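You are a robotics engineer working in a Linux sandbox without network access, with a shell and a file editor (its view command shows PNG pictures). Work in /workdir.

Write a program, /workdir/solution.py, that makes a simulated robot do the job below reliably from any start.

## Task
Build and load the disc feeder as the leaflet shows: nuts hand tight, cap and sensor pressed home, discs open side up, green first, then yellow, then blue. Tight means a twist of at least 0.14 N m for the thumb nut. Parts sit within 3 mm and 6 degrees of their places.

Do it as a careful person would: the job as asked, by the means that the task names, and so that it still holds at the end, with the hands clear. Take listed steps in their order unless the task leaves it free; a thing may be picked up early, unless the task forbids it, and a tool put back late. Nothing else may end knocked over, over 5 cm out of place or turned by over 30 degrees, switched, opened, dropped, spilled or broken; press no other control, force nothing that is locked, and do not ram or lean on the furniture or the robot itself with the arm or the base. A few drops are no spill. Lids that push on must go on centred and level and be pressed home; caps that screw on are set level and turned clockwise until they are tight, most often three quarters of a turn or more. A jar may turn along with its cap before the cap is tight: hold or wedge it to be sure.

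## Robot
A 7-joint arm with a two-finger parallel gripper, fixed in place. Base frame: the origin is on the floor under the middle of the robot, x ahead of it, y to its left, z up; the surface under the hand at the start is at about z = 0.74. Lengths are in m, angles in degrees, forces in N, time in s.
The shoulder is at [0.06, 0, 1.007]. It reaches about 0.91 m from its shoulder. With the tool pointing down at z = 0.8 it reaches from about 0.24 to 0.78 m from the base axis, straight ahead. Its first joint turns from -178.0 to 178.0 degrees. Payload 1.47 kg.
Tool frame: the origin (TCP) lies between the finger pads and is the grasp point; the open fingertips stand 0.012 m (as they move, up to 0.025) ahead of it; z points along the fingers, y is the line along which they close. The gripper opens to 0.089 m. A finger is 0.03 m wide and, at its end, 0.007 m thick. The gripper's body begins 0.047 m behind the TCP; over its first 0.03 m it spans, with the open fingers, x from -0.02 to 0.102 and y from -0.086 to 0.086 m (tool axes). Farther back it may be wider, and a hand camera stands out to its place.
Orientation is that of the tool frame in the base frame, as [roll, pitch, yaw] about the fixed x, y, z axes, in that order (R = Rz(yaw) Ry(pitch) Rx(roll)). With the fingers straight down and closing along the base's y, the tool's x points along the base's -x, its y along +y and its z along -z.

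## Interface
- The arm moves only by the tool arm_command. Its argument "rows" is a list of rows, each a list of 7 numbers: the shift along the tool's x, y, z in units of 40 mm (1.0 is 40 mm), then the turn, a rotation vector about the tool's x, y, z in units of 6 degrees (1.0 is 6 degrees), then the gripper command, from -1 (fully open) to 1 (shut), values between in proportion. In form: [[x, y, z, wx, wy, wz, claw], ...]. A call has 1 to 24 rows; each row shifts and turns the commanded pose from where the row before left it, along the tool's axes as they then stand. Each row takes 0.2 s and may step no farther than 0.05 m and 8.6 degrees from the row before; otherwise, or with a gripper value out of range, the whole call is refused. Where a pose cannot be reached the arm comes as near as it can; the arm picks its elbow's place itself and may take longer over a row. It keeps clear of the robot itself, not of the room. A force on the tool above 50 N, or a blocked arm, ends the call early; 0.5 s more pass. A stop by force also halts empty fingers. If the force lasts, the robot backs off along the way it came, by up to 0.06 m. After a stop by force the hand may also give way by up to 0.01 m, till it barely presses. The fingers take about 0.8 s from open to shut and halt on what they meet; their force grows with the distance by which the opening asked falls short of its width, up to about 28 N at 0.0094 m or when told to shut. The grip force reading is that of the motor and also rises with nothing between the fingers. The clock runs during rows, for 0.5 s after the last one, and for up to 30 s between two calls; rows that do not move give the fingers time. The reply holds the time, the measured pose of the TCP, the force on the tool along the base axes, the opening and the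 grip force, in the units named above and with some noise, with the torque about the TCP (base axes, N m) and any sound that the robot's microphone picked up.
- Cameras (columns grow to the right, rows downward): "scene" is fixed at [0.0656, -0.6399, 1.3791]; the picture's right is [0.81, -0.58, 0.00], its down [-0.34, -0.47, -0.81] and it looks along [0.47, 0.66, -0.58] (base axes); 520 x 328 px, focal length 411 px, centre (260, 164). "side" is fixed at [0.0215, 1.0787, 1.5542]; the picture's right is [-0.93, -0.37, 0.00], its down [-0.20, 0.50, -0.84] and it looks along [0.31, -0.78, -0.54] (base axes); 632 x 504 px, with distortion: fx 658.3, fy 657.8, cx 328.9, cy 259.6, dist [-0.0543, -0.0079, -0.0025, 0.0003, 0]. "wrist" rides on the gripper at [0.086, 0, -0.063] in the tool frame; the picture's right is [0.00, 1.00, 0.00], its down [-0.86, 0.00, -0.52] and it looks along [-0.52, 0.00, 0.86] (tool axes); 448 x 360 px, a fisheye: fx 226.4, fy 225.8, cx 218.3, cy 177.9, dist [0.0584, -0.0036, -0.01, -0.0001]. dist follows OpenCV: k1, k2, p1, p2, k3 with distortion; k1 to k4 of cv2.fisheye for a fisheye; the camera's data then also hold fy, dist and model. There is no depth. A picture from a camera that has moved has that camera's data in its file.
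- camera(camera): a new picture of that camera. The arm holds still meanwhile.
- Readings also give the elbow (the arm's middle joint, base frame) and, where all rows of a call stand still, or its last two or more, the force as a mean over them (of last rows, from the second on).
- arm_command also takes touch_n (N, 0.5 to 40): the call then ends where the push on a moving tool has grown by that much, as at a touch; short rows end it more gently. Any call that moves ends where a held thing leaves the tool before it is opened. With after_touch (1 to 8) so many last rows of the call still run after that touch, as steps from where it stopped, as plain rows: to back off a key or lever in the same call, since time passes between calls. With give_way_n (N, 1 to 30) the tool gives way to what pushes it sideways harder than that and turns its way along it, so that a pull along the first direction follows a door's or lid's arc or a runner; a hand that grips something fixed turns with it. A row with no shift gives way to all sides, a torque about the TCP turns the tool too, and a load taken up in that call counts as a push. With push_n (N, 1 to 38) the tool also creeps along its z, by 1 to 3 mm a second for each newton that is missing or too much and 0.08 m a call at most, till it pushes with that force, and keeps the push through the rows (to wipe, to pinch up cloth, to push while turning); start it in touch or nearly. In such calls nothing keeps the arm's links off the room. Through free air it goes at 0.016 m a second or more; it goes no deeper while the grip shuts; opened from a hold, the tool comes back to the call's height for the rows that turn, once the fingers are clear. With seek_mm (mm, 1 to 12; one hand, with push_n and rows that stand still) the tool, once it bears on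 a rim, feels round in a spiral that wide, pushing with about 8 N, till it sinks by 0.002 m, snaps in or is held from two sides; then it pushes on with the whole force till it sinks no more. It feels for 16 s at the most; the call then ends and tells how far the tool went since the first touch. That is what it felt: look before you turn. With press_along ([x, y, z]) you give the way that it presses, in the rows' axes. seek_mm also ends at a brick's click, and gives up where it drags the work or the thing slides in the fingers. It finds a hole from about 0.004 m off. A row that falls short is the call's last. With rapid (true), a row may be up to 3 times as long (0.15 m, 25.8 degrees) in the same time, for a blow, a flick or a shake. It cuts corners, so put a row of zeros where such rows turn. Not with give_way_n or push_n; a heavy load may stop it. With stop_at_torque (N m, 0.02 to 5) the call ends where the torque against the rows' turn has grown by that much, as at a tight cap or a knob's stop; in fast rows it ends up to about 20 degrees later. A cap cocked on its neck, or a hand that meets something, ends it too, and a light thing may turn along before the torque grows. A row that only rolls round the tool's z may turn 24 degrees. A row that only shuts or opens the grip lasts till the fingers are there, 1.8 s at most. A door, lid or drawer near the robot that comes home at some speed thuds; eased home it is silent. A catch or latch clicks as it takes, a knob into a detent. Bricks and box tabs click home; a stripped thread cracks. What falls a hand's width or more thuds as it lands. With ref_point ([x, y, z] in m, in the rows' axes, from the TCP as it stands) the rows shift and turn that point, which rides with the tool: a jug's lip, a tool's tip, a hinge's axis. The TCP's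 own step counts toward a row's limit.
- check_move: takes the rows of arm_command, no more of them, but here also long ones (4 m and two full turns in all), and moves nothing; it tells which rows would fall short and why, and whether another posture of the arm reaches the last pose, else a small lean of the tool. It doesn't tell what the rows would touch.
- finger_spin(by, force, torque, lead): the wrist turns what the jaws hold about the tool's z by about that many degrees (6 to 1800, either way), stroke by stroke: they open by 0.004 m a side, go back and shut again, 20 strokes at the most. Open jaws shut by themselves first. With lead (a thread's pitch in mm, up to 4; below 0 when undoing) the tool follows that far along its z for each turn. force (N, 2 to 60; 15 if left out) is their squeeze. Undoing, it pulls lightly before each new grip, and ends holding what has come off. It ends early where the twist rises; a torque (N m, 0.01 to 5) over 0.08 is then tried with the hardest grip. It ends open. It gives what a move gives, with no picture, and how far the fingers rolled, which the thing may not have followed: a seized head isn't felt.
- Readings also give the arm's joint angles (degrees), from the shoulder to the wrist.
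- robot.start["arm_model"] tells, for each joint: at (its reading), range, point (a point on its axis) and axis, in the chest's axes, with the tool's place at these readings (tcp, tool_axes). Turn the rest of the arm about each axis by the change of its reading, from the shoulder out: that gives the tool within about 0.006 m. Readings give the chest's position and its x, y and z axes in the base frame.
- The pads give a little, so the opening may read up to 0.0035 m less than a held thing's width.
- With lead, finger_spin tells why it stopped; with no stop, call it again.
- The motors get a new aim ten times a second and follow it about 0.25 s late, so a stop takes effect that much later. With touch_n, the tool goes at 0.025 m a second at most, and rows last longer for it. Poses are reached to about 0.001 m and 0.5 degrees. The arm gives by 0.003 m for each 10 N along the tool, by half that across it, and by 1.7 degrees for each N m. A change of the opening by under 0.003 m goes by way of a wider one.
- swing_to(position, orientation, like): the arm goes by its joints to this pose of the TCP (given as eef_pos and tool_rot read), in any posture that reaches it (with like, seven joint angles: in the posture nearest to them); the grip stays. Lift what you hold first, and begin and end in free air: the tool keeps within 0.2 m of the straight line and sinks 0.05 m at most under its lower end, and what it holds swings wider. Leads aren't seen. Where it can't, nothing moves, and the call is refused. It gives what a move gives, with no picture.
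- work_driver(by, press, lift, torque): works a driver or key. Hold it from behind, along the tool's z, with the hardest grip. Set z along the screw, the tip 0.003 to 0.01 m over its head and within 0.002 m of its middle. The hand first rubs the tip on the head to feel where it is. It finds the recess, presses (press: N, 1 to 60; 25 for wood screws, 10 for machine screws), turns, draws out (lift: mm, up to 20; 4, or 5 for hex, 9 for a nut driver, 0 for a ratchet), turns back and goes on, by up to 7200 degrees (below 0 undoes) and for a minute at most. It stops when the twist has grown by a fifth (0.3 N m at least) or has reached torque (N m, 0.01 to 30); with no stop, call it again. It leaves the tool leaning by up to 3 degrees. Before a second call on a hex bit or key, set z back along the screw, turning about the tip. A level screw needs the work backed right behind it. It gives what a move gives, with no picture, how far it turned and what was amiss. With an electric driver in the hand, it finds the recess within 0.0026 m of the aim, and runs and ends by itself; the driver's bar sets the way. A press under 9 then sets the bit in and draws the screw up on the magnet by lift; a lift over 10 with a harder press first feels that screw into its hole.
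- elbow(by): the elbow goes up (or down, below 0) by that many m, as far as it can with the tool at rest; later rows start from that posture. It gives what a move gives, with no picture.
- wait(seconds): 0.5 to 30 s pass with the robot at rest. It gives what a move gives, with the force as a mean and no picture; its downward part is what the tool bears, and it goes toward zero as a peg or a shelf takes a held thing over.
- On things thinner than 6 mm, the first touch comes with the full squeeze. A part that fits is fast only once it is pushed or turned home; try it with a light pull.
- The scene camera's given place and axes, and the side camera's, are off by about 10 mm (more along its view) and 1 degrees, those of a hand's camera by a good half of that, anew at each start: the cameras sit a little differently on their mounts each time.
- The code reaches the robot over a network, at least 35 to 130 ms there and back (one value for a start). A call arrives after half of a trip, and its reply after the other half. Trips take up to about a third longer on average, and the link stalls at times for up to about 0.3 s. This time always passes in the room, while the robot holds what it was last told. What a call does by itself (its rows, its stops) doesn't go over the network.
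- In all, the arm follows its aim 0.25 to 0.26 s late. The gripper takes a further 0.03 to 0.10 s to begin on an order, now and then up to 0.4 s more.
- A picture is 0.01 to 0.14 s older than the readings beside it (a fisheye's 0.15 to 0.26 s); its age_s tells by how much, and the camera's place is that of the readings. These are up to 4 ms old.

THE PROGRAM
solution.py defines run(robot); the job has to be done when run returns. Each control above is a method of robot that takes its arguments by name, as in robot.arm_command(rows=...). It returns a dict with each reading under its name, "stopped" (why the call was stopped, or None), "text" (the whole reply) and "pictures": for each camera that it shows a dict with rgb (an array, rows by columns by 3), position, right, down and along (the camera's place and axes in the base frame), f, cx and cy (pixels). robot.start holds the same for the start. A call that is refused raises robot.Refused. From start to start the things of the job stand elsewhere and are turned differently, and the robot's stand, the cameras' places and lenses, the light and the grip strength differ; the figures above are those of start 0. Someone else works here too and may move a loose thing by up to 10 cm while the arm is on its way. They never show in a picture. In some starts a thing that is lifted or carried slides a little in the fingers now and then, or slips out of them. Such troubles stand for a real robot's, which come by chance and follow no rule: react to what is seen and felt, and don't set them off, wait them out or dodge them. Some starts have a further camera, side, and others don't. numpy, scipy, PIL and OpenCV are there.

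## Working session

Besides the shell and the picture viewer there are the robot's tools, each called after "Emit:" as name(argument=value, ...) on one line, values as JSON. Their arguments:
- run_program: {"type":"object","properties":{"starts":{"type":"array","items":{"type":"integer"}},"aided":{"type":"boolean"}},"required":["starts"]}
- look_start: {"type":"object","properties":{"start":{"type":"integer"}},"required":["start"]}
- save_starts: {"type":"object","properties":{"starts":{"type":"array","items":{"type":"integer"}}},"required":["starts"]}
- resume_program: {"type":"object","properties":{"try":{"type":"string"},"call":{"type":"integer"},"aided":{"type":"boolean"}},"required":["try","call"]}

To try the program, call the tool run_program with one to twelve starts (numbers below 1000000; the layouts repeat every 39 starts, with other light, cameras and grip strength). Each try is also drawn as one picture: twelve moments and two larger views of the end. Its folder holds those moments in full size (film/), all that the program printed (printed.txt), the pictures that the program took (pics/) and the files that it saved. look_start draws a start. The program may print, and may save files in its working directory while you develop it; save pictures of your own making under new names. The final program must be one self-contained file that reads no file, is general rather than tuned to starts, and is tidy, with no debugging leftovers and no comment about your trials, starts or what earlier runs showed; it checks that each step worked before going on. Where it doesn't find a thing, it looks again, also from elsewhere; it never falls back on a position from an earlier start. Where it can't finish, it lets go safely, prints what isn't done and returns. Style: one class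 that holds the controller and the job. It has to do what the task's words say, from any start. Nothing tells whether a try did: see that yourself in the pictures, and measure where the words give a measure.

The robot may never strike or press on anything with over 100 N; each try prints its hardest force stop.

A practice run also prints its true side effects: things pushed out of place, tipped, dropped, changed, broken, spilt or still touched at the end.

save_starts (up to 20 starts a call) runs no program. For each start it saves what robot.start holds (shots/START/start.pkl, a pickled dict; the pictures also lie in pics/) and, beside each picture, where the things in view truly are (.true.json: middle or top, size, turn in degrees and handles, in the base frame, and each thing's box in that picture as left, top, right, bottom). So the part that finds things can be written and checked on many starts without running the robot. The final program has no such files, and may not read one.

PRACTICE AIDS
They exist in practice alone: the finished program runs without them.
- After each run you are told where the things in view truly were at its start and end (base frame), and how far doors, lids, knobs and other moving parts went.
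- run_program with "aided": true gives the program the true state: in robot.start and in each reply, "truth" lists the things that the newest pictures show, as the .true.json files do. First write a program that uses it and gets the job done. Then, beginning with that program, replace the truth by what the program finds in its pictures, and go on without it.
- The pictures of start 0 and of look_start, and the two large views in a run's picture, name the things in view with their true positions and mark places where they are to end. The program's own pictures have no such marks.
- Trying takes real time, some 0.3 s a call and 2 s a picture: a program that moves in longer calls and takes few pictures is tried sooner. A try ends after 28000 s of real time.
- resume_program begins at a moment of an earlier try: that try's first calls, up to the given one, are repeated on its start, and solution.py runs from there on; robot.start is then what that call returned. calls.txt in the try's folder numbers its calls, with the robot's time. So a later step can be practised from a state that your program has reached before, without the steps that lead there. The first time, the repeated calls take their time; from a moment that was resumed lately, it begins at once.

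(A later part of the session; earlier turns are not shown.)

```bash
cd /workdir && ls && ls dev dev/src && wc -l dev/src/* && cat dev/src/0_* dev/src/1_geometry.py dev/src/2_shapes.py
```

```text
dev
pics
runs
shots
solution.py
start0
tmp
dev:
an1.py
ba.py
build.sh
crop.py
data.py
debug.py
feed0.py
lib0.py
m_base.py
m_base2.py
m_base3.py
m_base4.py
m_parts.py
meas.py
mont.py
ortho.py
refine.py
show.py
sol.py
src
src_013
stats.py
sum.sh
surv.py
surv_filled.py
t2.py
t3.py
t4.py
t5.py
t_cal.py
t_col.py
t_det.py
t_fur.py

dev/src:
1_geometry.py
2_shapes.py
3_vision.py
4_search.py
5_plan.py
6_job.py
   84 dev/src/1_geometry.py
  221 dev/src/2_shapes.py
  174 dev/src/3_vision.py
  173 dev/src/4_search.py
  231 dev/src/5_plan.py
  404 dev/src/6_job.py
 1287 total
"""Builds and loads the disc feeder.

The hand camera finds the feeder and the parts by laying edge models on its pictures. Each part is
gripped upright, measured in the fingers, fed onto its seat by feel and checked in a picture. A part
that is out of reach or has fallen over is first stood upright on a tray.

Lengths are in mm and angles in degrees. A pose is a 4 x 4 matrix. Every thing has its origin at the
middle of its foot. The feeder's x runs along the channel, from the post toward the sensor.
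"""
from functools import lru_cache
from itertools import product
from types import SimpleNamespace

import cv2
import numpy as np
from scipy import fft
from scipy.optimize import least_squares
from scipy.spatial import cKDTree
from scipy.spatial.transform import Rotation


# ---------------------------------------------------------------------------------------------- poses

def frame(shift=(0, 0, 0), turn=(0, 0, 0)):
    """The pose with this origin and this rotation vector."""
    pose = np.eye(4)
    pose[:3, :3] = cv2.Rodrigues(np.radians(np.array(turn, float)))[0]
    pose[:3, 3] = shift
    return pose


def level(x, y, z, yaw=0.0):
    return frame((x, y, z), (0, 0, yaw))


def inverse(pose):
    return np.linalg.inv(pose)


def apply(pose, points):
    return np.asarray(points, float) @ pose[:3, :3].T + pose[:3, 3]


def turn_of(pose):
    return Rotation.from_matrix(pose[:3, :3]).as_rotvec(degrees=True)


def yaw_of(pose):
    return np.degrees(np.arctan2(pose[1, 0] - pose[0, 1], pose[0, 0] + pose[1, 1]))


def lean_of(pose):
    """How far the pose's z is from straight up."""
    return np.degrees(np.arccos(np.clip(pose[2, 2], -1, 1)))


def righting(direction):
    """The least turn that makes a unit vector point straight up."""
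    axis = np.array([direction[1], -direction[0] + 1e-12, 0])
    return frame(turn=axis / np.linalg.norm(axis) * np.degrees(np.arccos(np.clip(direction[2], -1, 1))))


def about(point, change):
    """A change of pose made about a point instead of the origin."""
    return frame(point) @ change @ frame(-np.asarray(point))


def wrap(angle):
    return (angle + 180) % 360 - 180


def distance(a, b):
    """The level distance between two poses."""
    return np.hypot(*(a[:2, 3] - b[:2, 3]))


def raised(pose, height):
    return frame((0, 0, height)) @ pose


def spread_over(points, count):
    """So many of the points, taken evenly through the list."""
    return points[np.linspace(0, len(points) - 1, count).astype(int)]


# --------------------------------------------------------------------------------------------- shapes

NO_EDGES = np.zeros((0, 6))


def stroke(start, end):
    """Points along a straight edge, each with the edge's direction: rows of six numbers."""
    start, end = np.array(start, float), np.array(end, float)
    length = np.linalg.norm(end - start)
    count = int(np.clip(length / 1.2, 1, 150))
    points = start + (end - start) * (np.arange(count)[:, None] + 0.5) / count
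    return np.c_[points, np.tile((end - start) / max(length, 1e-9), (count, 1))]


def loop(corners, z):
    return np.vstack([stroke((*a, z), (*b, z)) for a, b in zip(corners, corners[1:] + corners[:1])])


def circle(x, y, radius, z):
    angle = np.linspace(0, 2 * np.pi, max(16, int(5 * radius)), endpoint=False)
    cos, sin = np.cos(angle), np.sin(angle)
    return np.c_[x + radius * cos, y + radius * sin, z + 0 * cos, -sin, cos, 0 * cos]


def rectangle(x0, x1, y0, y1):
    return [(x0, y0), (x1, y0), (x1, y1), (x0, y1)]


def moved(pose, edges):
    return np.c_[apply(pose, edges[:, :3]), edges[:, 3:] @ pose[:3, :3].T]


def solid(pose, half, is_round, bore, edges):
    """A box or a cylinder about its own z, perhaps with a bore along that axis."""
    return SimpleNamespace(pose=pose, inward=inverse(pose), half=np.array(half, float), is_round=is_round,
                           bore=bore, edges=edges)


def block(x0, x1, y0, y1, z0, z1, bore=0, outline=None):
    outline = rectangle(x0, x1, y0, y1) if outline is None else outline
    edges = [NO_EDGES] + [stroke((*corner, z0), (*corner, z1)) for corner in outline]
    if outline:
        edges += [loop(outline, z0), loop(outline, z1)]
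    return solid(frame(((x0 + x1) / 2, (y0 + y1) / 2, (z0 + z1) / 2)),
                 (abs(x1 - x0) / 2, abs(y1 - y0) / 2, (z1 - z0) / 2), False, bore, np.vstack(edges))


def peg(x, y, radius, z0, z1, bore=0, rims=None):
    """An upright cylinder. Its rims, as (radius, z), are its edges."""
    rims = [(r, z) for r in (radius, bore) if r for z in (z0, z1)] if rims is None else rims
    return solid(frame((x, y, (z0 + z1) / 2)), (radius, radius, (z1 - z0) / 2), True, bore,
                 np.vstack([NO_EDGES] + [circle(x, y, r, z) for r, z in rims]))


def rod(x0, x1, z, radius):
    return solid(frame(((x0 + x1) / 2, 0, z), (0, 90, 0)), (radius, radius, (x1 - x0) / 2), True, 0, NO_EDGES)


def surface_of(part, spacing):
    """Points all over a solid."""
    cube = np.stack(np.meshgrid(*[np.linspace(-1, 1, int(2 * h / spacing) + 2) for h in part.half]), -1)
    cube = cube[np.abs(cube).max(-1) == 1]
    if part.is_round:
        cube[:, :2] /= np.maximum(np.hypot(cube[:, 0], cube[:, 1]), 1)[:, None]
    points = cube * part.half
    return apply(part.pose, points[np.hypot(points[:, 0], points[:, 1]) >= part.bore])


def shape(solids, marks=(), clear=False, spacing=2.0):
    """A model made of solids. Marks are further edges; a clear thing hides nothing."""
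    skin = np.random.default_rng(0).permutation(np.vstack([surface_of(part, spacing) for part in solids]))
    return SimpleNamespace(solids=solids, edges=np.vstack([part.edges for part in solids] + list(marks)),
                           skin=skin, clear=clear, low=skin.min(0), high=skin.max(0),
                           reach=np.linalg.norm(skin, axis=1).max())


def outline_from(model, eye):
    """The model's edges with the sides of its round solids as they are seen from this point."""
    edges = [model.edges]
    for part in model.solids:
        if part.is_round:
            x, y, _ = apply(part.inward, eye)
            radius, _, half = part.half
            spread = np.arccos(min(radius / max(np.hypot(x, y), 1e-6), 1))
            for angle in np.arctan2(y, x) + np.array([spread, -spread]) if spread else ():
                foot = radius * np.cos(angle), radius * np.sin(angle)
                edges.append(moved(part.pose, stroke((*foot, -half), (*foot, half))))
    return np.vstack(edges)


def hides(model, points, eye, margin=-0.15):
    """Which of the points the model hides from the eye, all in the model's frame."""
    hidden = np.zeros(len(points), bool)
    for part in [] if model.clear else model.solids:
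        start = apply(part.inward, points)
        ray = apply(part.inward, eye) - start + 1e-9
        half = part.half + margin
        bounds = np.stack([(-half - start) / ray, (half - start) / ray])
        enter, leave = np.maximum(bounds.min(0).max(1), 0), np.minimum(bounds.max(0).min(1), 1)
        if part.is_round:
            square = (ray[:, :2] ** 2).sum(1)
            middle = -(start[:, :2] * ray[:, :2]).sum(1) / square
            chord = np.sqrt(np.maximum(middle ** 2 - ((start[:, :2] ** 2).sum(1) - half[0] ** 2) / square, 0))
            enter, leave = np.maximum(enter, middle - chord), np.minimum(leave, middle + chord)
        hit = enter < leave
        if part.bore:
            widest = np.maximum(*[np.hypot(*(start + ray * t[:, None])[:, :2].T) for t in (enter, leave)])
            hit &= widest > part.bore - margin
        hidden |= hit
    return hidden


def gap_to(model, points):
    """The distance from each point to the model, below zero inside it."""
    least = np.full(len(points), np.inf)
    for part in model.solids:
        local = np.abs(apply(part.inward, points))
        radial = np.hypot(local[:, 0], local[:, 1])
        if part.is_round:
            local = np.c_[radial, radial * 0, local[:, 2]]
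        beyond = local - part.half
        gap = np.linalg.norm(np.maximum(beyond, 0), axis=1) + np.minimum(beyond.max(1), 0)
        least = np.minimum(least, np.maximum(gap, part.bore - radial) if part.bore else gap)
    return least


def clearance(points, things, limit):
    """The least distance from the points to the things (model, pose), up to limit."""
    for model, pose in things:
        local = apply(inverse(pose), points)
        local = local[((local > model.low - limit) & (local < model.high + limit)).all(1)]
        if len(local):
            limit = min(limit, gap_to(model, local).min())
    return limit


def skyline(things, floor, margin=0):
    """A function that gives the greatest height within the margin round each point."""
    def cells(points):
        return tuple(np.clip(points[..., axis] / 3 + 400, 0, 799).astype(int) for axis in (0, 1))

    heights = np.full((800, 800), floor, np.float32)
    for model, pose in things:
        points = apply(pose, model.skin)
        np.maximum.at(heights, cells(points), points[:, 2].astype(np.float32))
    heights = cv2.dilate(heights, cv2.getStructuringElement(cv2.MORPH_ELLIPSE, (2 * (margin // 3) + 1,) * 2))
    return lambda points: heights[cells(points)]


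POST_X, STUD_X, STUD_Y = -133.9, 57.3, 49.05

FEEDER = shape(
    [block(-148.3, 148.3, -64.5, 64.5, 0, 13.9),
     block(-41.8, -36.1, -28.7, 28.7, 13.9, 21, outline=[]), block(143.3, 149.2, -28.7, 28.7, 13.9, 21, outline=[]),
     peg(POST_X, 0, 6.9, 13.9, 38), peg(POST_X, 0, 4, 38, 54.6),
     peg(117.2, 46.17, 3.75, 13.9, 21.5), peg(133, 46.17, 2.56, 13.9, 21.5)]
    + [block(x - 6.8, x + 6.8, -11.8, 11.8, 13.9, 29.3) for x in (-113.85, -56.06)]
    + [block(-41.8, 149.2, side * 21.9, side * 28.7, 13.9, 21, outline=[]) for side in (-1, 1)]
    + [block(28.4, 85.7, side * 21.9, side * 62.7, 13.9, 40.4) for side in (-1, 1)]
    + [block(-90, -67, side * 64.5, side * 86, 0, 6, outline=[]) for side in (-1, 1)]
    + [peg(STUD_X, side * STUD_Y, 3, 40.4, 63.8) for side in (-1, 1)],
    [loop(rectangle(-83.8, -14.1, -54.85, -41.2), 14.2)]
    + [loop(wall, z) for wall in (rectangle(-41.8, 149.2, -28.7, 28.7), rectangle(-36.1, 143.3, -21.9, 21.9))
       for z in (13.9, 21)])
PUSHER = shape([block(-33, 33, -20.8, 20.8, 0, 23.5,
                      outline=[(-33, -20.8), (33, -20.8), (33, -12), (29, 0), (33, 12), (33, 20.8), (-33, 20.8)]),
                peg(-19, 0, 3.8, 23.5, 36.5)])
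CYLINDER = shape([block(x0, x1, -11.8, 11.8, 0.2, 24.2) for x0, x1 in ((-42.5, -29.8), (15.3, 27.7))]
                 + [block(-48, -42.5, -5, 5, 7.5, 16.4, outline=[]), rod(-29.8, 15.3, 12, 10.5), rod(27.7, 47, 12, 3)]
                 + [peg(x, 0, 9.6, 7.5, 16.4, bore=4.4) for x in (-56.5, 56.5)]
                 + [peg(x, 0, 4.2, 24.2, 35, rims=[(4.2, 33.4), (4.2, 35), (2.2, 35)]) for x in (-36.3, 21.6)])
BRIDGE = shape([block(-29.1, 29.1, -63, 63, 0, 7, bore=21.4, outline=[]),
                block(-29.1, 29.1, -63, 63, 7, 16, bore=26.8, outline=[])],
               [block(-29.1, 29.1, -63, 63, 0, 16).edges, circle(0, 0, 26.8, 16), circle(0, 0, 21.4, 0)]
               + [circle(0, y, 3.35, z) for y in (-STUD_Y, STUD_Y) for z in (0, 16)])
SENSOR = shape([block(-16, 16, -10, 10, 0, 34)],
               [moved(frame(turn=(90, 0, 0)), loop(rectangle(-10, 10, 11, 25.6), 10)),
                circle(-7.9, 0, 4, 0), circle(7.9, 0, 2.8, 0)])
CAP = shape([peg(0, 0, 8, 0, 13, rims=[(4.2, 0), (8, 0), (8, 13)]), peg(0, 0, 6.6, 13, 14.6, rims=[(6.6, 14.6)])])
NUT = shape([peg(0, 0, 10.8, 0, 11.9, bore=3.2)])
TUBE = shape([peg(0, 0, 25.1, 0, 79.7, bore=21.3)], clear=True)
DISC = shape([peg(0, 0, 19.8, 0.5, 24, bore=15.2, rims=[(19.8, 0.5), (19.8, 24), (15.2, 24), (15.2, 4.8)]),
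              peg(0, 0, 15.5, 0.5, 4.8, rims=[])])
LEAFLET = shape([solid(frame((0, side * 47, 132), (side * 20, 0, 0)), (210, 1.5, 141), False, 0, NO_EDGES)
                 for side in (-1, 1)],
                [loop(rectangle(-210, 210, -96.5, 96.5), 0.5)]
                + [stroke((x, y, 0.5), (x, 0, 265)) for x in (-210, 210) for y in (-96.5, 96.5)], spacing=8)
LEAFLET_FOOT = shape([block(-210, 210, 0, 14, -4, 2, outline=[])], [stroke((-210, 0, 2), (210, 0, 2))])


def tray(length, width, height):
    x, y = length / 2, width / 2
    return shape([block(-x, x, -y, y, 0, 4, outline=[])]
                 + [block(side * (x - 5), side * x, -y, y, 0, height, outline=[]) for side in (-1, 1)]
                 + [block(-x, x, side * (y - 5), side * y, 0, height, outline=[]) for side in (-1, 1)],
                 [loop(rectangle(1 - x, x - 1, 1 - y, y - 1), height)])


TRAY, DEEP_TRAY = tray(200, 280, 12), tray(220, 280, 30)


def fingertip(gap):
    """How far the fingertips stand ahead of the TCP."""
    return np.sqrt(57 ** 2 - (gap / 2 - 9) ** 2) - 31.8


@lru_cache(None)
def fingers(gap):
    """The fingers with their links at this opening, in the tool's frame."""
    tip, inner = fingertip(gap), gap / 2
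    return shape([block(-x, x, side * (inner + y0), side * (inner + y1), tip - back, tip - front, outline=[])
                  for side in (-1, 1) for x, y0, y1, front, back in
                  ((15, 0, 7, 0, 38), (15, 0, 12, 12, 45), (17, -4, 19, 38, 70), (15, 19, 42, 58, 88))], spacing=6)


PALM = shape([block(-20, 20, -52, 52, -77, -47), block(-38, 38, -56, 56, -150, -77), block(-54, -38, -22, 22, -125, -77),
              block(68, 104, -19, 19, -85, -47), block(38, 84, -10, 10, -125, -70), peg(0, 0, 48, -295, -150)],
             spacing=14)
FOREARM = shape([rod(-200, 30, 0, 46)], spacing=22)
cat: 'dev/src/0_*': No such file or directory
```

```bash
cd /workdir && cat dev/src/3_vision.py dev/src/4_search.py
```

```text
# --------------------------------------------------------------------------------------------- vision

MOUNT = frame((86.2, 0, -63.5), (0, 0, 90)) @ frame(turn=(-31.15, 0, 0))
MOUNT_SLACK = np.array([6, 6, 6, 0.8, 0.8, 0.8])


def make_view(picture, tool, gap):
    """A picture with what is needed to project into it. A hand camera's pose follows from the tool's."""
    axes = Rotation.from_matrix(np.c_[picture['right'], picture['down'], picture['along']])
    return SimpleNamespace(
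        image=cv2.GaussianBlur(np.asarray(picture['rgb'], np.float32), (0, 0), 0.5), tool=tool, gap=gap,
        pose=frame(1000 * np.array(picture['position']), axes.as_rotvec(degrees=True)),
        focal=np.array([picture['f'], picture.get('fy', picture['f'])]),
        centre=np.array([picture['cx'], picture['cy']]), dist=picture.get('dist', np.zeros(4)),
        fisheye=picture.get('model') == 'fisheye')


def project(view, points):
    """The pixels of points given in the camera's frame, and which of them lie in the picture."""
    radial = np.hypot(points[..., 0], points[..., 1]) + 1e-9
    angle = np.minimum(np.arctan2(radial, points[..., 2]), 1.3)
    ray = angle if view.fisheye else np.tan(angle)
    bend = 0
    for factor in view.dist[3::-1] if view.fisheye else view.dist[1::-1]:
        bend = (bend + float(factor)) * ray * ray
    pixels = points[..., :2] * (ray * (1 + bend) / radial)[..., None] * view.focal + view.centre
    height, width = view.image.shape[:2]
    x, y = pixels[..., 0], pixels[..., 1]
    inside = (x > 3) & (x < width - 4) & (y > 3) & (y < (300 if view.fisheye else height - 4))
    return pixels, inside & (angle < (1.05 if view.fisheye else 0.75))


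def sample(view, pixels):
    grid = pixels.reshape(len(pixels), -1, 2).astype(np.float32)
    return cv2.remap(view.image, grid, None, cv2.INTER_CUBIC).reshape(*pixels.shape[:-1], 3)


def in_sight(view, points, screens):
    """Which points (base frame) are hidden neither by the fingers nor by the screens (model, pose)."""
    eye, seen = view.pose[:3, 3], np.ones(len(points), bool)
    for model, pose in screens + ([] if view.tool is None else [(fingers(round(view.gap)), view.tool)]):
        ray = eye - points
        share = np.clip(((pose[:3, 3] - points) * ray).sum(1) / (ray * ray).sum(1), 0, 1)
        near = seen & (np.linalg.norm(points + ray * share[:, None] - pose[:3, 3], axis=1) < model.reach + 2)
        if near.any():
            back = inverse(pose)
            seen[near] = ~hides(model, apply(back, points[near]), apply(back, eye), margin=1.0)
    return seen


def match_edges(view, model, pose, screens, reach):
    """Looks for the model's visible edges in the picture, up to reach pixels to either side.

    Returns the edge points (camera frame), their normals in the picture, how far along these the edge
    was found, and its sharpness.
    """
    to_camera = inverse(view.pose) @ pose
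    eye = inverse(to_camera)[:3, 3]
    edges = outline_from(model, eye)
    points = apply(to_camera, edges[:, :3])
    pixels, inside = project(view, points)
    along = project(view, points + edges[:, 3:] @ to_camera[:3, :3].T)[0] - pixels
    scale = np.linalg.norm(along, axis=1)
    keep = np.flatnonzero(inside & (scale > 0.25 * view.focal[0] / np.linalg.norm(points, axis=1)))
    keep = keep[~hides(model, edges[keep, :3], eye)]
    keep = keep[in_sight(view, apply(pose, edges[keep, :3]), screens)]
    if len(keep) < 6:
        return None
    points, pixels, along = points[keep], pixels[keep], along[keep] / scale[keep, None]
    normal = along[:, ::-1] * (-1, 1)

    pairs = cKDTree(pixels).query_pairs(3.0, output_type='ndarray')
    pairs = np.vstack([pairs, pairs[:, ::-1]])
    aside = np.abs(((pixels[pairs[:, 1]] - pixels[pairs[:, 0]]) * normal[pairs[:, 0]]).sum(1))
    crowded = np.zeros(len(keep), bool)
    crowded[pairs[(aside > 0.7) & (aside < 2.3), 0]] = True

    steps = np.arange(-reach - 1, reach + 1.01, 0.5)
    grid = (pixels[:, None, None] + normal[:, None, None] * steps[:, None, None]
            + along[:, None, None] * np.array([-1, 0, 1])[:, None])
    strip = sample(view, grid)
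    profile, steps = strip.mean(2), steps[2:-2]
    slope = np.linalg.norm(profile[:, 2:] - profile[:, :-2], axis=2)
    lengthwise = np.linalg.norm(strip[:, 2:-2, 2] - strip[:, 2:-2, 0], axis=2)
    before, here, after = slope[:, :-2], slope[:, 1:-1], slope[:, 2:]
    peaks = np.maximum(here - 0.6 * lengthwise, 0) * ((here > before) & (here >= after))
    best = np.arange(len(keep)), np.argmax(peaks * np.exp(-(steps / reach) ** 2), axis=1)
    bend = np.minimum(before[best] - 2 * here[best] + after[best], -1e-6)
    offset = steps[best[1]] + np.clip(0.25 * (before[best] - after[best]) / bend, -0.5, 0.5)
    weight = np.minimum(scale[keep], 1.5) * np.where(crowded, 0.1, 1)
    contrast = peaks[best] / (6 + 0.1 * np.linalg.norm(profile[:, 2:-2][best], axis=1))
    return SimpleNamespace(points=points, normal=normal, offset=offset, weight=weight,
                           sharpness=np.minimum(contrast * (3 if model.clear else 1), 1))


def fit(model, start, views, slack, screens=(), reaches=(4, 2.5, 1.5, 1.5), pivot=None, mount_slack=None):
    """Moves a model from start until its edges lie on those in the views.

    slack tells how far it may be off along and about the axes of the pivot, or else its own. With
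    mount_slack the hand camera's place on the hand is fitted too, and the views are corrected.
    Returns the pose, the share of the visible edges that were found (support), and the length of the
    edges found less that of those missed (merit).
    """
    stiffness = np.diag(1 / np.r_[slack, np.full(6, 1e-4) if mount_slack is None else mount_slack] ** 2)
    cameras = [view.pose for view in views]
    pivot = start if pivot is None else pivot
    change, result = np.zeros(12), SimpleNamespace(pose=start, support=0.0, merit=0.0)
    for reach in reaches:
        slopes, offsets, weights, sharps = [], [], [], []
        for view in views:
            found = match_edges(view, model, result.pose, list(screens), reach)
            if found is None:
                continue
            pixels = project(view, found.points)[0]
            pull = np.stack([((project(view, found.points + 0.1 * axis)[0] - pixels) * found.normal).sum(1) * 10
                             for axis in np.eye(3)], axis=1)
            to_pivot = inverse(frame(result.pose[:3, 3] - start[:3, 3]) @ pivot) @ view.pose
            local = pull @ to_pivot[:3, :3].T
            slopes.append(np.c_[local, np.radians(np.cross(apply(to_pivot, found.points), local)),
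                                -pull, -np.radians(np.cross(found.points, pull))])
            offsets.append(found.offset)
            weights.append(found.weight)
            sharps.append(found.sharpness)
        if not slopes:
            return SimpleNamespace(pose=start, support=0.0, merit=0.0)
        slope, offset, weight, sharp = map(np.concatenate, (slopes, offsets, weights, sharps))
        step = np.zeros(12)
        for _ in range(8):
            miss = offset - slope @ step
            trust = weight * sharp ** 2 / (1 + (4 * miss / reach) ** 2)
            step = np.linalg.solve(slope.T @ (slope * trust[:, None]) + stiffness,
                                   slope.T @ (trust * offset) - stiffness @ change)
        change += step
        support = np.average(np.minimum(2 * sharp, 1) * np.exp(-(miss / 0.7) ** 2), weights=weight)
        result = SimpleNamespace(pose=pivot @ frame(change[:3], change[3:6]) @ inverse(pivot) @ start,
                                 support=support, merit=(support - 0.3) * weight.sum() / len(views))
        if mount_slack is not None:
            for view, camera in zip(views, cameras):
                view.pose = camera @ frame(change[6:9], change[9:])
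    return result


def colours(view, points, screens=()):
    """The log colours of those points (base frame) that the view shows."""
    pixels, inside = project(view, apply(inverse(view.pose), points))
    inside &= in_sight(view, points, list(screens))
    return np.log(np.maximum(sample(view, pixels), 0) + 10)[inside]


def painter(bench, paint):
    """A function that rates log colours by how like the paint they are.

    A paint is a colour relative to the bench's: the mean and spread of (brightness, red - green,
    blue - green) in logarithms.
    """
    if paint is None:
        return None
    mix = np.array([[1 / 3, 1, 0], [1 / 3, -1, -1], [1 / 3, 0, 1]], np.float32)
    mean, spread = np.float32(paint[0] + bench @ mix), np.float32(paint[1])
    return lambda colour: np.exp(-(((colour @ mix - mean) / spread) ** 2).sum(-1))


def likeness(model, pose, views, paint, screens):
    """How like the paint the model's visible surface looks in the views, from 0 to 1."""
    if paint is None:
        return 1.0
    points, seen = model.skin[:200], []
    for view in views:
        facing = points[~hides(model, points, apply(inverse(pose), view.pose[:3, 3]))]
        seen.append(colours(view, apply(pose, facing), screens))
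    seen = np.vstack(seen)
    return float(paint(seen).mean()) if len(seen) else 0.0


def lay_flat(view, plane, grid, screens):
    """The picture as it lies on a level plane: log colours, edge directions and a weight for each cell."""
    camera = inverse(plane) @ view.pose
    points = np.dstack([grid, np.zeros(grid.shape[:2], np.float32)]) - camera[:3, 3].astype(np.float32)
    pixels, inside = project(view, points @ camera[:3, :3].astype(np.float32))
    coarse = apply(plane, (points[::4, ::4] + camera[:3, 3]).reshape(-1, 3))
    free = in_sight(view, coarse, screens).reshape(points[::4, ::4].shape[:2]).astype(np.uint8)
    inside &= cv2.resize(cv2.erode(free, None), inside.shape[::-1], interpolation=cv2.INTER_NEAREST) > 0
    colour = np.log(cv2.remap(view.image, pixels.astype(np.float32), None, cv2.INTER_LINEAR) + 10)
    slope = (cv2.Sobel(colour, -1, 1, 0) + 1j * cv2.Sobel(colour, -1, 0, 1)) / 8
    return colour, slope, inside * (1e2 * camera[2, 3] / (points ** 2).sum(2)) ** 3


def search(model, height, views, window, size, yaws=(0,), paint=None, screens=(), cell=2.0, count=1):
    """Finds a model that stands on the window's plane, within size of its origin, by its top face.

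    The views are laid flat at the height of that face, where they agree on it, and compared with its
    outline and with the paint (a function that rates log colours). Returns the best (score, pose).
    """
    rim = int((np.abs(np.r_[model.low[:2], model.high[:2]]).max() * 1.2 + 12) / cell)
    xs, ys = (cell * np.arange(-int(s / cell) - rim, int(s / cell) + rim + 1, dtype=np.float32) for s in size)
    grid = np.dstack(np.meshgrid(xs, ys))
    faint = 0.012 if model.clear else 0.03
    edge_map, paint_map, total = 0, 0, np.full(grid.shape[:2], 1e-6)
    for view in views:
        colour, slope, weight = lay_flat(view, window @ frame((0, 0, height)), grid, list(screens))
        edge_map = edge_map + weight * (slope * slope).sum(2) / ((np.abs(slope) ** 2).sum(2) + faint ** 2)
        paint_map = paint_map + weight * (paint(colour) if paint else 0)
        total += weight
    padded = [fft.next_fast_len(n) for n in total.shape]
    edge_map, paint_map = (fft.fft2((m / total).astype(np.complex64), padded) for m in (edge_map, paint_map))

    edges = outline_from(model, np.array([0, 0, 1e4]))
    edges = edges[(np.abs(edges[:, 5]) < 0.1) & (np.abs(edges[:, 2] - height + 2) < 10.5) & (edges[:, 2] > 1)]
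    edges = edges[~hides(model, edges[:, :3], np.array([0, 0, 1e4]))]
    spots = np.mgrid[-rim:rim + 0.1:0.5, -rim:rim + 0.1:0.5].reshape(2, -1).T * cell
    depth = gap_to(model, np.c_[spots, np.full(len(spots), 1.0)])
    face, border = spots[depth < -0.9], spots[(depth > 2) & (depth < 7)]

    def correlate(spectrum, points, values, turn):
        place = (points[:, 0] + 1j * points[:, 1]) * turn / cell
        template = np.zeros(padded, np.complex64)
        np.add.at(template, (np.round(place.imag).astype(int), np.round(place.real).astype(int)), values)
        return fft.ifft2(spectrum * np.conj(fft.fft2(template))).real[rim:len(ys) - rim, rim:len(xs) - rim]

    best, best_yaw = -1.0, 0.0
    for yaw in yaws:
        turn = np.exp(1j * np.radians(yaw))
        score = correlate(edge_map, edges, -((edges[:, 3] + 1j * edges[:, 4]) * turn) ** 2 / len(edges), turn)
        if paint:
            values = np.r_[np.full(len(face), 1 / len(face)), np.full(len(border), -0.7 / len(border))]
            score = np.sqrt(np.maximum(score, 0) * np.maximum(correlate(paint_map, np.r_[face, border], values, turn), 0))
        best, best_yaw = np.maximum(best, score), np.where(score > best, yaw, best_yaw)
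    found, grid = [], grid[rim:-rim, rim:-rim]
    for _ in range(count):
        peak = np.unravel_index(best.argmax(), best.shape)
        found.append((float(best[peak]), window @ level(*grid[peak], 0, best_yaw[peak])))
        best[np.linalg.norm(grid - grid[peak], axis=2) < model.high[:2].min() * 1.5] = -1
    return found


def calibrate(views, guess):
    """Finds the feeder in the hand camera's views and corrects that camera's place on the hand.

    Returns the feeder's pose, or None if it isn't near the guess.
    """
    marks = np.array([[x, y, 20] for x in (-140, 140) for y in (-60, 60)])
    sightings = []
    for view in views:
        score, pose = search(FEEDER, 17, [view], guess, (60, 60), np.arange(-10, 11, 2), cell=2.5)[0]
        if score > 0.35:
            found = fit(FEEDER, pose, [view], (5, 5, 8, 1, 1, 2), reaches=(6, 4, 3, 2, 1.5))
            if found.support > 0.45:
                sightings.append((view, apply(inverse(view.pose) @ found.pose, marks)))
    if len(sightings) < 3:
        return None

    def misses(change):
        feeder, mount = guess @ level(*change[:4]), frame(change[4:7], change[7:])
        return np.concatenate([change[4:] / MOUNT_SLACK] + [
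            (project(view, apply(inverse(view.pose @ mount) @ feeder, marks))[0] - project(view, seen)[0]).ravel()
            for view, seen in sightings])

    change = least_squares(misses, np.zeros(10), loss='soft_l1').x
    for view in views:
        view.pose = view.pose @ frame(change[4:7], change[7:])
    found = fit(FEEDER, guess @ level(*change[:4]), views, (5, 5, 5, 0.05, 0.05, 1), reaches=(3, 2, 1.5, 1.5),
                mount_slack=MOUNT_SLACK)
    return found.pose if found.support > 0.4 else None


DIRECTIONS = np.array([d / np.linalg.norm(d) for d in np.array(list(product((-1, -0.41, 0, 0.41, 1), repeat=3)))
                       if np.abs(d).max() == 1])
TILE, BORDER = 56, 150


def responses(view, model, paint):
    """Maps of a picture: for each of eight directions where such an edge is near, then the paint."""
    colour = np.log(view.image + 10)
    slope = (cv2.Sobel(colour, -1, 1, 0) + 1j * cv2.Sobel(colour, -1, 0, 1)) / 8
    edge = (slope * slope).sum(2) / ((np.abs(slope) ** 2).sum(2) + (0.015 if model.clear else 0.04) ** 2)
    painted = paint(colour) if paint else np.ones(edge.shape, np.float32)
    maps = np.array([np.maximum(-(edge * np.exp(-1j * np.pi * k / 4)).real, 0) ** 2 for k in range(8)], np.float32)
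    maps = np.array([cv2.GaussianBlur(cv2.dilate(layer, None), (0, 0), 1.3) for layer in maps])
    maps = (maps - 0.5 * maps.mean(0)) * np.sqrt(cv2.dilate(painted, None, iterations=3))
    return np.pad(np.r_[maps, painted[None]], ((0, 0), (BORDER, BORDER), (BORDER, BORDER))).astype(np.float32)


def aspects(model, middle):
    """Some edge points and some surface points of the model as it is seen from each direction."""
    edges, faces = [], []
    for eye in middle + 260 * DIRECTIONS:
        outline, skin = outline_from(model, eye), model.skin[:300]
        crosswise = np.abs(outline[:, 3:] @ (eye - middle)) < 245
        edges.append(spread_over(outline[crosswise & ~hides(model, outline[:, :3], eye)], 60))
        faces.append(spread_over(skin[~hides(model, skin, eye)], 24))
    edges = np.array(edges)
    return np.concatenate([edges[..., :3], faces], axis=1) - middle, edges[..., 3:]


def rummager(model, middle, views, paint, ground, screens):
    """A function that searches a tile of the bench for a model that may lie any way up.

    It takes the tile's centre and the directions in the model that may point up. It sets the model
    down on the ground in each such attitude, all over the tile, and returns the best (score, pose).
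    """
    maps = [responses(view, model, paint) for view in views]
    points, tangents = aspects(model, middle)
    probes = np.r_[spread_over(model.edges[:, :3], 50), model.skin[:30]] - middle
    probes *= 1 - 2 / np.linalg.norm(probes, axis=1, keepdims=True)
    steps = np.arange(2 - TILE / 2, TILE / 2, 4)
    headings = np.array([level(0, 0, 0, yaw)[:3, :3] for yaw in range(0, 360, 12)])

    def rate(view, layers, turns, middles):
        to_camera, (_, rows, columns) = inverse(view.pose), layers.shape
        typical = np.median(middles, axis=1)
        aspect = np.argmax(np.einsum('oji,oj->oi', turns, view.pose[:3, 3] - typical) @ DIRECTIONS.T, axis=1)
        cloud = apply(to_camera, typical[:, None] + points[aspect] @ turns.transpose(0, 2, 1))
        pixels = project(view, cloud)[0]
        along = tangents[aspect] @ (to_camera[:3, :3] @ turns).transpose(0, 2, 1)
        along = project(view, cloud[:, :60] + along)[0] - pixels[:, :60]
        layer = np.full(pixels.shape[:2], 8)
        layer[:, :60] = np.round(np.arctan2(along[..., 1], along[..., 0]) * 8 / np.pi) % 8
        pixels = np.round(pixels - project(view, apply(to_camera, typical))[0][:, None])
        offsets = (pixels @ (1, columns) + layer * rows * columns).astype(np.int32)
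        origins = (np.round(project(view, apply(to_camera, middles))[0] + BORDER) @ (1, columns)).astype(np.int32)
        values = layers.take(origins[:, :, None] + offsets[:, None], mode='clip')
        return values[..., :60].mean(2) * (0.15 + values[..., 60:].mean(2))

    def rummage(centre, ups, count):
        spots = np.array([(centre[0] + x, centre[1] + y, 0) for x in steps for y in steps])
        marks = spread_over(spots, 12)
        marks[:, 2] = ground(marks) + middle[2]
        shares = [(project(view, apply(inverse(view.pose), marks))[1] & in_sight(view, marks, screens)).mean()
                  / np.linalg.norm(view.pose[:3, 3] - marks[0]) ** 2 for view in views]
        chosen, found = [k for k in np.argsort(shares)[-4:] if shares[k] > 0.3 * max(shares)], []
        for up in ups if chosen else ():
            turns = headings @ righting(up)[:3, :3]
            feet = probes @ turns.transpose(0, 2, 1)
            middles = np.tile(spots, (len(turns), 1, 1))
            middles[..., 2] = (ground(spots[:, None, :2] + feet[:, None, :, :2]) - feet[:, None, :, 2]).max(2) + 1.5
            score = np.average([rate(views[k], maps[k], turns, middles) for k in chosen], 0,
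                               [shares[k] for k in chosen])
            peaks = score.max(1)
            for k in np.flatnonzero((peaks >= np.roll(peaks, 1)) & (peaks > np.roll(peaks, -1) - 1e-9)):
                pose = frame(middles[k, score[k].argmax()])
                pose[:3, :3] = turns[k]
                found.append((float(peaks[k]), pose @ frame(-middle)))
        return sorted(found, key=lambda sighting: -sighting[0])[:count]

    return rummage
```

```bash
cd /workdir && cat dev/src/5_plan.py
```

```text
# ---------------------------------------------------------------------------------------------- parts

AXES = np.r_[np.eye(3), -np.eye(3)]
QUARTER_TURNS = [frame(turn=turn) for turn in Rotation.create_group('O').as_rotvec(degrees=True)]


def kind(model, core, paint, grips, goal, entry, period=0, centre_x=0, least=0.22, reversible=False, snaps=False,
         pinches=None):
    """Describes a part.

    core is the half size of its main body and period the turn after which it fits again (0: round).
    goal is its place on the feeder, and entry how far above that it first meets the feeder. The grips
    (x, yaw, width, height of the fingertips) serve to fit it, the pinches (point, axis, width) to stand
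    it upright. Its rests are the directions that may point up when it lies flat, and its twins the
    turns that leave it looking much the same.
    """
    core, middle, axes = np.array(core, float), np.array([centre_x, 0, core[2]]), np.eye(3)
    if not period:
        grips = [(x, yaw, width, height) for x, _, width, height in grips for yaw in range(0, 180, 15)]
        axes = np.array([level(0, 0, 0, yaw)[:3, 0] for yaw in range(0, 180, 15)] + [(0, 0, 1)])
    widths = 2 * np.linalg.norm(axes * core, axis=1)
    rests = np.r_[axes, -axes]
    heights = np.linalg.norm(rests * core, axis=1)
    footing = np.array([core[np.abs(up) < 0.01].min() if period or abs(up[2]) > 0.5 else core[2] for up in rests])
    return SimpleNamespace(
        model=model, middle=middle, core=core, paint=paint, grips=grips, goal=level(*goal), entry=entry, period=period,
        least=least, reversible=reversible, snaps=snaps, rests=rests, heights=heights,
        tipping=np.degrees(np.arctan2(footing, heights)), steps=1 - (np.abs(rests) if reversible else rests)[:, 2],
        pinches=[(middle, axis, width) for axis, width in zip(axes, widths) if width < 70] if pinches is None else pinches,
        twins=[about(middle, turn) for turn in QUARTER_TURNS if np.abs(np.abs(apply(turn, core)) - core).max() < 1.5],
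        corners=np.r_[spread_over(model.edges[:, :3], 250), model.skin[:80]])


def nut(y):
    return kind(NUT, (11, 11, 6), ((-0.1, 0.04, -0.29), (0.8, 0.12, 0.16)), [(0, 0, 22, 2.5)], (STUD_X, y, 57), 8,
                reversible=True)


def disc(paint, layer):
    return kind(DISC, (20, 20, 12), paint, [(0, 0, 40, 11)], (STUD_X, 0, 14 + 24 * layer), 113 - 24 * layer)


PARTS = {
    'pusher': kind(PUSHER, (33, 21, 12), ((0.45, -0.06, 0.11), (0.25, 0.12, 0.12)), [(0, 0, 42, 11)],
                   (-1.9, 0, 14), 27, period=360, least=0.28),
    'cylinder': kind(CYLINDER, (35, 12, 12), ((-0.9, -0.11, 0.22), (0.55, 0.2, 0.25)), [(-7.2, 0, 21, 4)],
                     (POST_X + 56.5, 0, 30), 18, period=360, centre_x=-7.2, least=0.12,
                     pinches=[((-7.2, 0, 12), frame(turn=(roll, 0, 0))[:3, 1], 21) for roll in range(0, 180, 10)]),
    'sensor': kind(SENSOR, (16, 10, 17), ((-0.3, 0.52, -0.37), (0.7, 0.25, 0.38)), [(0, 0, 20, 13), (0, 90, 32, 13)],
                   (125.1, 46.17, 14), 8, period=360, snaps=True),
    'bridge': kind(BRIDGE, (29, 63, 8), ((-0.35, -0.42, 0.5), (0.6, 0.22, 0.22)), [(0, 90, 58, 3)],
                   (STUD_X, 0, 41), 24, period=180,
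                   pinches=[((0, y, 8), (1, 0, 0), 58) for y in (-30, 0, 30)]
                   + [((0, y, 8), (0, 0, 1), 16) for y in (-45, 45)] + [((0, y, 11), (0, 1, 0), 41) for y in (-42.6, 42.6)]),
    'cap': kind(CAP, (8, 8, 7.3), ((0.1, 0.02, -0.8), (0.6, 0.14, 0.38)), [(6, 0, 16, 3), (-6, 0, 16, 3)],
                (POST_X, 0, 46), 10, snaps=True),
    'first nut': nut(-STUD_Y),
    'second nut': nut(STUD_Y),
    'tube': kind(TUBE, (25, 25, 40), None, [(0, 0, 50, 48)], (STUD_X, 0, 47), 10, least=0.17, reversible=True),
    'green disc': disc(((-0.3, -0.6, -0.22), (0.6, 0.33, 0.27)), 0),
    'yellow disc': disc(((0.08, 0.09, -0.55), (0.6, 0.14, 0.33)), 1),
    'blue disc': disc(((-0.26, -0.35, 0.58), (0.6, 0.25, 0.25)), 2),
}
PAPER = ((0.1, -0.03, 0.13), (0.6, 0.12, 0.13))


def plain_pose(part, pose):
    """The simplest of the poses that a part's symmetry makes equal."""
    if part.reversible and pose[2, 2] < 0:
        pose = pose @ about(part.middle, frame(turn=(180, 0, 0)))
    if not part.period and 3 < lean_of(pose) < 177:
        pose = pose @ level(0, 0, 0, np.degrees(np.arctan2(pose[2, 1], pose[2, 0])))
    return pose


def laid_flat(part, pose):
    """The part turned about its middle onto the nearest of its rests, and the height of its middle then."""
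    rest = np.argmax(part.rests @ pose[2, :3])
    return about(apply(pose, part.middle), righting(pose[:3, :3] @ part.rests[rest])) @ pose, part.heights[rest]


# ------------------------------------------------------------------------------------------------ arm

SHOULDER = np.array([60, 0, 1007.0])
OPEN = 88.8


def hand(position, yaw, tilt=0.0):
    """The tool pointing down with its camera toward yaw, and its fingers tilted that way."""
    return level(*position, yaw) @ frame(turn=(180, 0, 0)) @ frame(turn=(0, tilt, 0))


def azimuth(position):
    return np.degrees(np.arctan2(position[1] - SHOULDER[1], position[0] - SHOULDER[0]))


def radius_of(position):
    return np.hypot(position[0] - SHOULDER[0], position[1] - SHOULDER[1])


def twist_of(tool):
    """The turn of the wrist: 0 with the camera on the side away from the robot."""
    return wrap(np.degrees(np.arctan2(tool[0, 1], -tool[1, 1])) - azimuth(tool[:3, 3]))


def wrist_of(tool):
    twist = np.radians(twist_of(tool))
    return apply(tool, (-76 * np.cos(twist), -76 * np.sin(twist), -247))


def stretch(tool):
    """The distance from the shoulder to the wrist."""
    x, y, z = apply(inverse(tool), SHOULDER)
    return np.hypot(np.hypot(x, y) - 76, z + 247)


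def in_reach(tool, margin=0):
    """Whether the arm gets there, with the margin neither stretched nor folded."""
    position = tool[:3, 3]
    outward = (wrist_of(tool) - SHOULDER)[:2] @ (position - SHOULDER)[:2] / radius_of(position)
    return (stretch(tool) < 646 - margin and outward > 98 + margin
            and abs(twist_of(tool)) < np.clip(radius_of(position) / 2.5, 60, 155) - margin)


def hull(tool, *gaps):
    """Points all over the hand, with the fingers at these openings, and over the end of the forearm."""
    wrist = wrist_of(tool)
    span = np.linalg.norm(wrist - SHOULDER)
    slope = np.arcsin((SHOULDER - wrist)[2] / span) + np.arccos(min((span + 34400 / span) / 702, 1))
    forearm = level(*wrist, azimuth(wrist)) @ frame(turn=(0, np.degrees(slope), 0))
    return np.vstack([apply(tool, fingers(round(gap)).skin) for gap in gaps]
                     + [apply(tool, PALM.skin), apply(forearm, FOREARM.skin)])


def line(start, end, step):
    """Poses, a row apart, straight from start to end."""
    change = inverse(start) @ end
    count = int(max(np.linalg.norm(change[:3, 3]) / step, np.linalg.norm(turn_of(change)) / 7.5)) + 1
    return [start @ frame(change[:3, 3] * share, turn_of(change) * share)
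            for share in np.arange(1, count + 1) / count]


def arc(start, end, pull):
    """Poses close together that lead round the robot's axis, pulled in on the way."""
    def polar(tool):
        position, twist = tool[:3, 3], twist_of(tool)
        lean = turn_of(inverse(hand(position, azimuth(position) + twist)) @ tool)
        return np.r_[azimuth(position), radius_of(position), twist, lean]

    first, last, poses = polar(start), polar(end), []
    count = int(np.abs((last - first) / (1, 10, 3, 3, 3, 3)).max() + abs(pull) / 4) + 2
    for share in np.linspace(0, 1, count):
        angle, radius, twist, *lean = first + (last - first) * share
        position = apply(level(*SHOULDER[:2], 0, angle), (radius - pull * np.sin(np.pi * share), 0, 0))
        poses.append(hand(position, angle + twist) @ frame(turn=lean))
    return poses


def thin_out(poses, step):
    """Fewer poses along the same way, a row apart."""
    kept = [poses[0]]
    for pose, following in zip(poses[1:], poses[2:] + [None]):
        if following is None or len(line(kept[-1], following, step)) > 1:
            kept += line(kept[-1], pose, step)
    return kept[1:]


# ---------------------------------------------------------------------------------------------- grips

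RELEASES = np.array([hand((0, 0, 0), 0, tilt) @ frame(turn=(roll, 0, 0))
                     for tilt in np.arange(-35, 61, 2.5) for roll in (0, -15, 15, -30, 30, -40, 40)])


@lru_cache(None)
def hand_depths(width):
    """How far below the TCP the hand reaches in each of the releases, as it lets go of this width."""
    site = frame((550, 0, 780))
    return np.array([780 - hull(site @ tool, width, width + 10)[:, 2].min() for tool in RELEASES])


def plan_release(part, in_hand, width):
    """How to lean the hand so that the part, let go, comes to rest nearest to upright.

    Returns the cost of that, and the tool's pose over a spot at the origin.
    """
    ups = RELEASES[:, 2, :3]
    nearness = ups @ in_hand[:3, :3] @ part.rests.T
    rest, lean = nearness.argmax(1), np.degrees(np.arccos(np.minimum(nearness.max(1), 1)))
    middle = apply(in_hand, part.middle)
    depth = np.maximum(-(ups @ apply(in_hand, part.corners).T).min(1), hand_depths(round(width)) + 1.5)
    fall = depth + ups @ middle - part.heights[rest]
    cost = (60 * part.steps[rest] + fall + fall ** 2 / 10 + 8 * (lean / part.tipping[rest]) + 5 * np.abs(ups[:, 1])
            + 200 * (lean > 0.7 * part.tipping[rest]) + 2 * np.abs(ups[:, 0]))
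    best = cost.argmin()
    return cost[best], frame((*-apply(RELEASES[best], middle)[:2], depth[best])) @ RELEASES[best]


def fitting_grips(part):
    """The grips from above by which a part can be fitted, as (its pose in the hand, width)."""
    return [(inverse(level(0, 0, 0, yaw) @ hand((x, 0, height + fingertip(width)), flip)), width)
            for x, yaw, width, height in part.grips for flip in (0, 180)]


def righting_grips(part, place, floor):
    """Grips on a part as it lies, as (cost, its pose in the hand, width), the most useful first."""
    grips, weight = [], apply(place, part.middle)
    for (point, axis, width), side in product(part.pinches, (1, -1)):
        x, y, z = side * place[:3, :3] @ axis
        if abs(z) > 0.6:
            continue
        point = apply(place, point)
        across = level(*point, np.degrees(np.arctan2(-x, y))) @ frame(turn=(np.degrees(np.arcsin(z)), 0, 0))
        for tilt, shift in product((-32, -20, -10, 0, 10, 20, 30, 40, 50, 60), (0, -5, 5, -10, 10)):
            leaning = across @ hand((0, 0, 0), 0, tilt)
            for depth in (14, 10, 7, 4, 1.5):
                tips = apply(leaning, [(shift + a, b * (width / 2 + 10), depth) for a in (-15, 15) for b in (-1, 1)])
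                tool = leaning @ frame((shift, 0, depth - fingertip(width)))
                if tips[:, 2].min() > floor + 1.5 and in_reach(tool, 6):
                    in_hand = inverse(tool) @ place
                    insecurity = 1.2 * max(10 - depth, 0) + abs(shift) / 3 + np.hypot(*(point - weight)[:2]) / 3
                    strain = abs(tilt) / 15 + abs(twist_of(tool)) / 30 + 12 * abs(z)
                    grips.append((plan_release(part, in_hand, width)[0] + insecurity + strain, in_hand, width))
    return sorted(grips, key=lambda grip: grip[0])


def way_in(part, in_hand, width):
    """How far back along its fingers the hand must be for their tips to clear the part."""
    points = apply(in_hand, part.corners)
    return fingertip(width) - points[np.abs(points[:, 0]) < 40, 2].min() + 10
```

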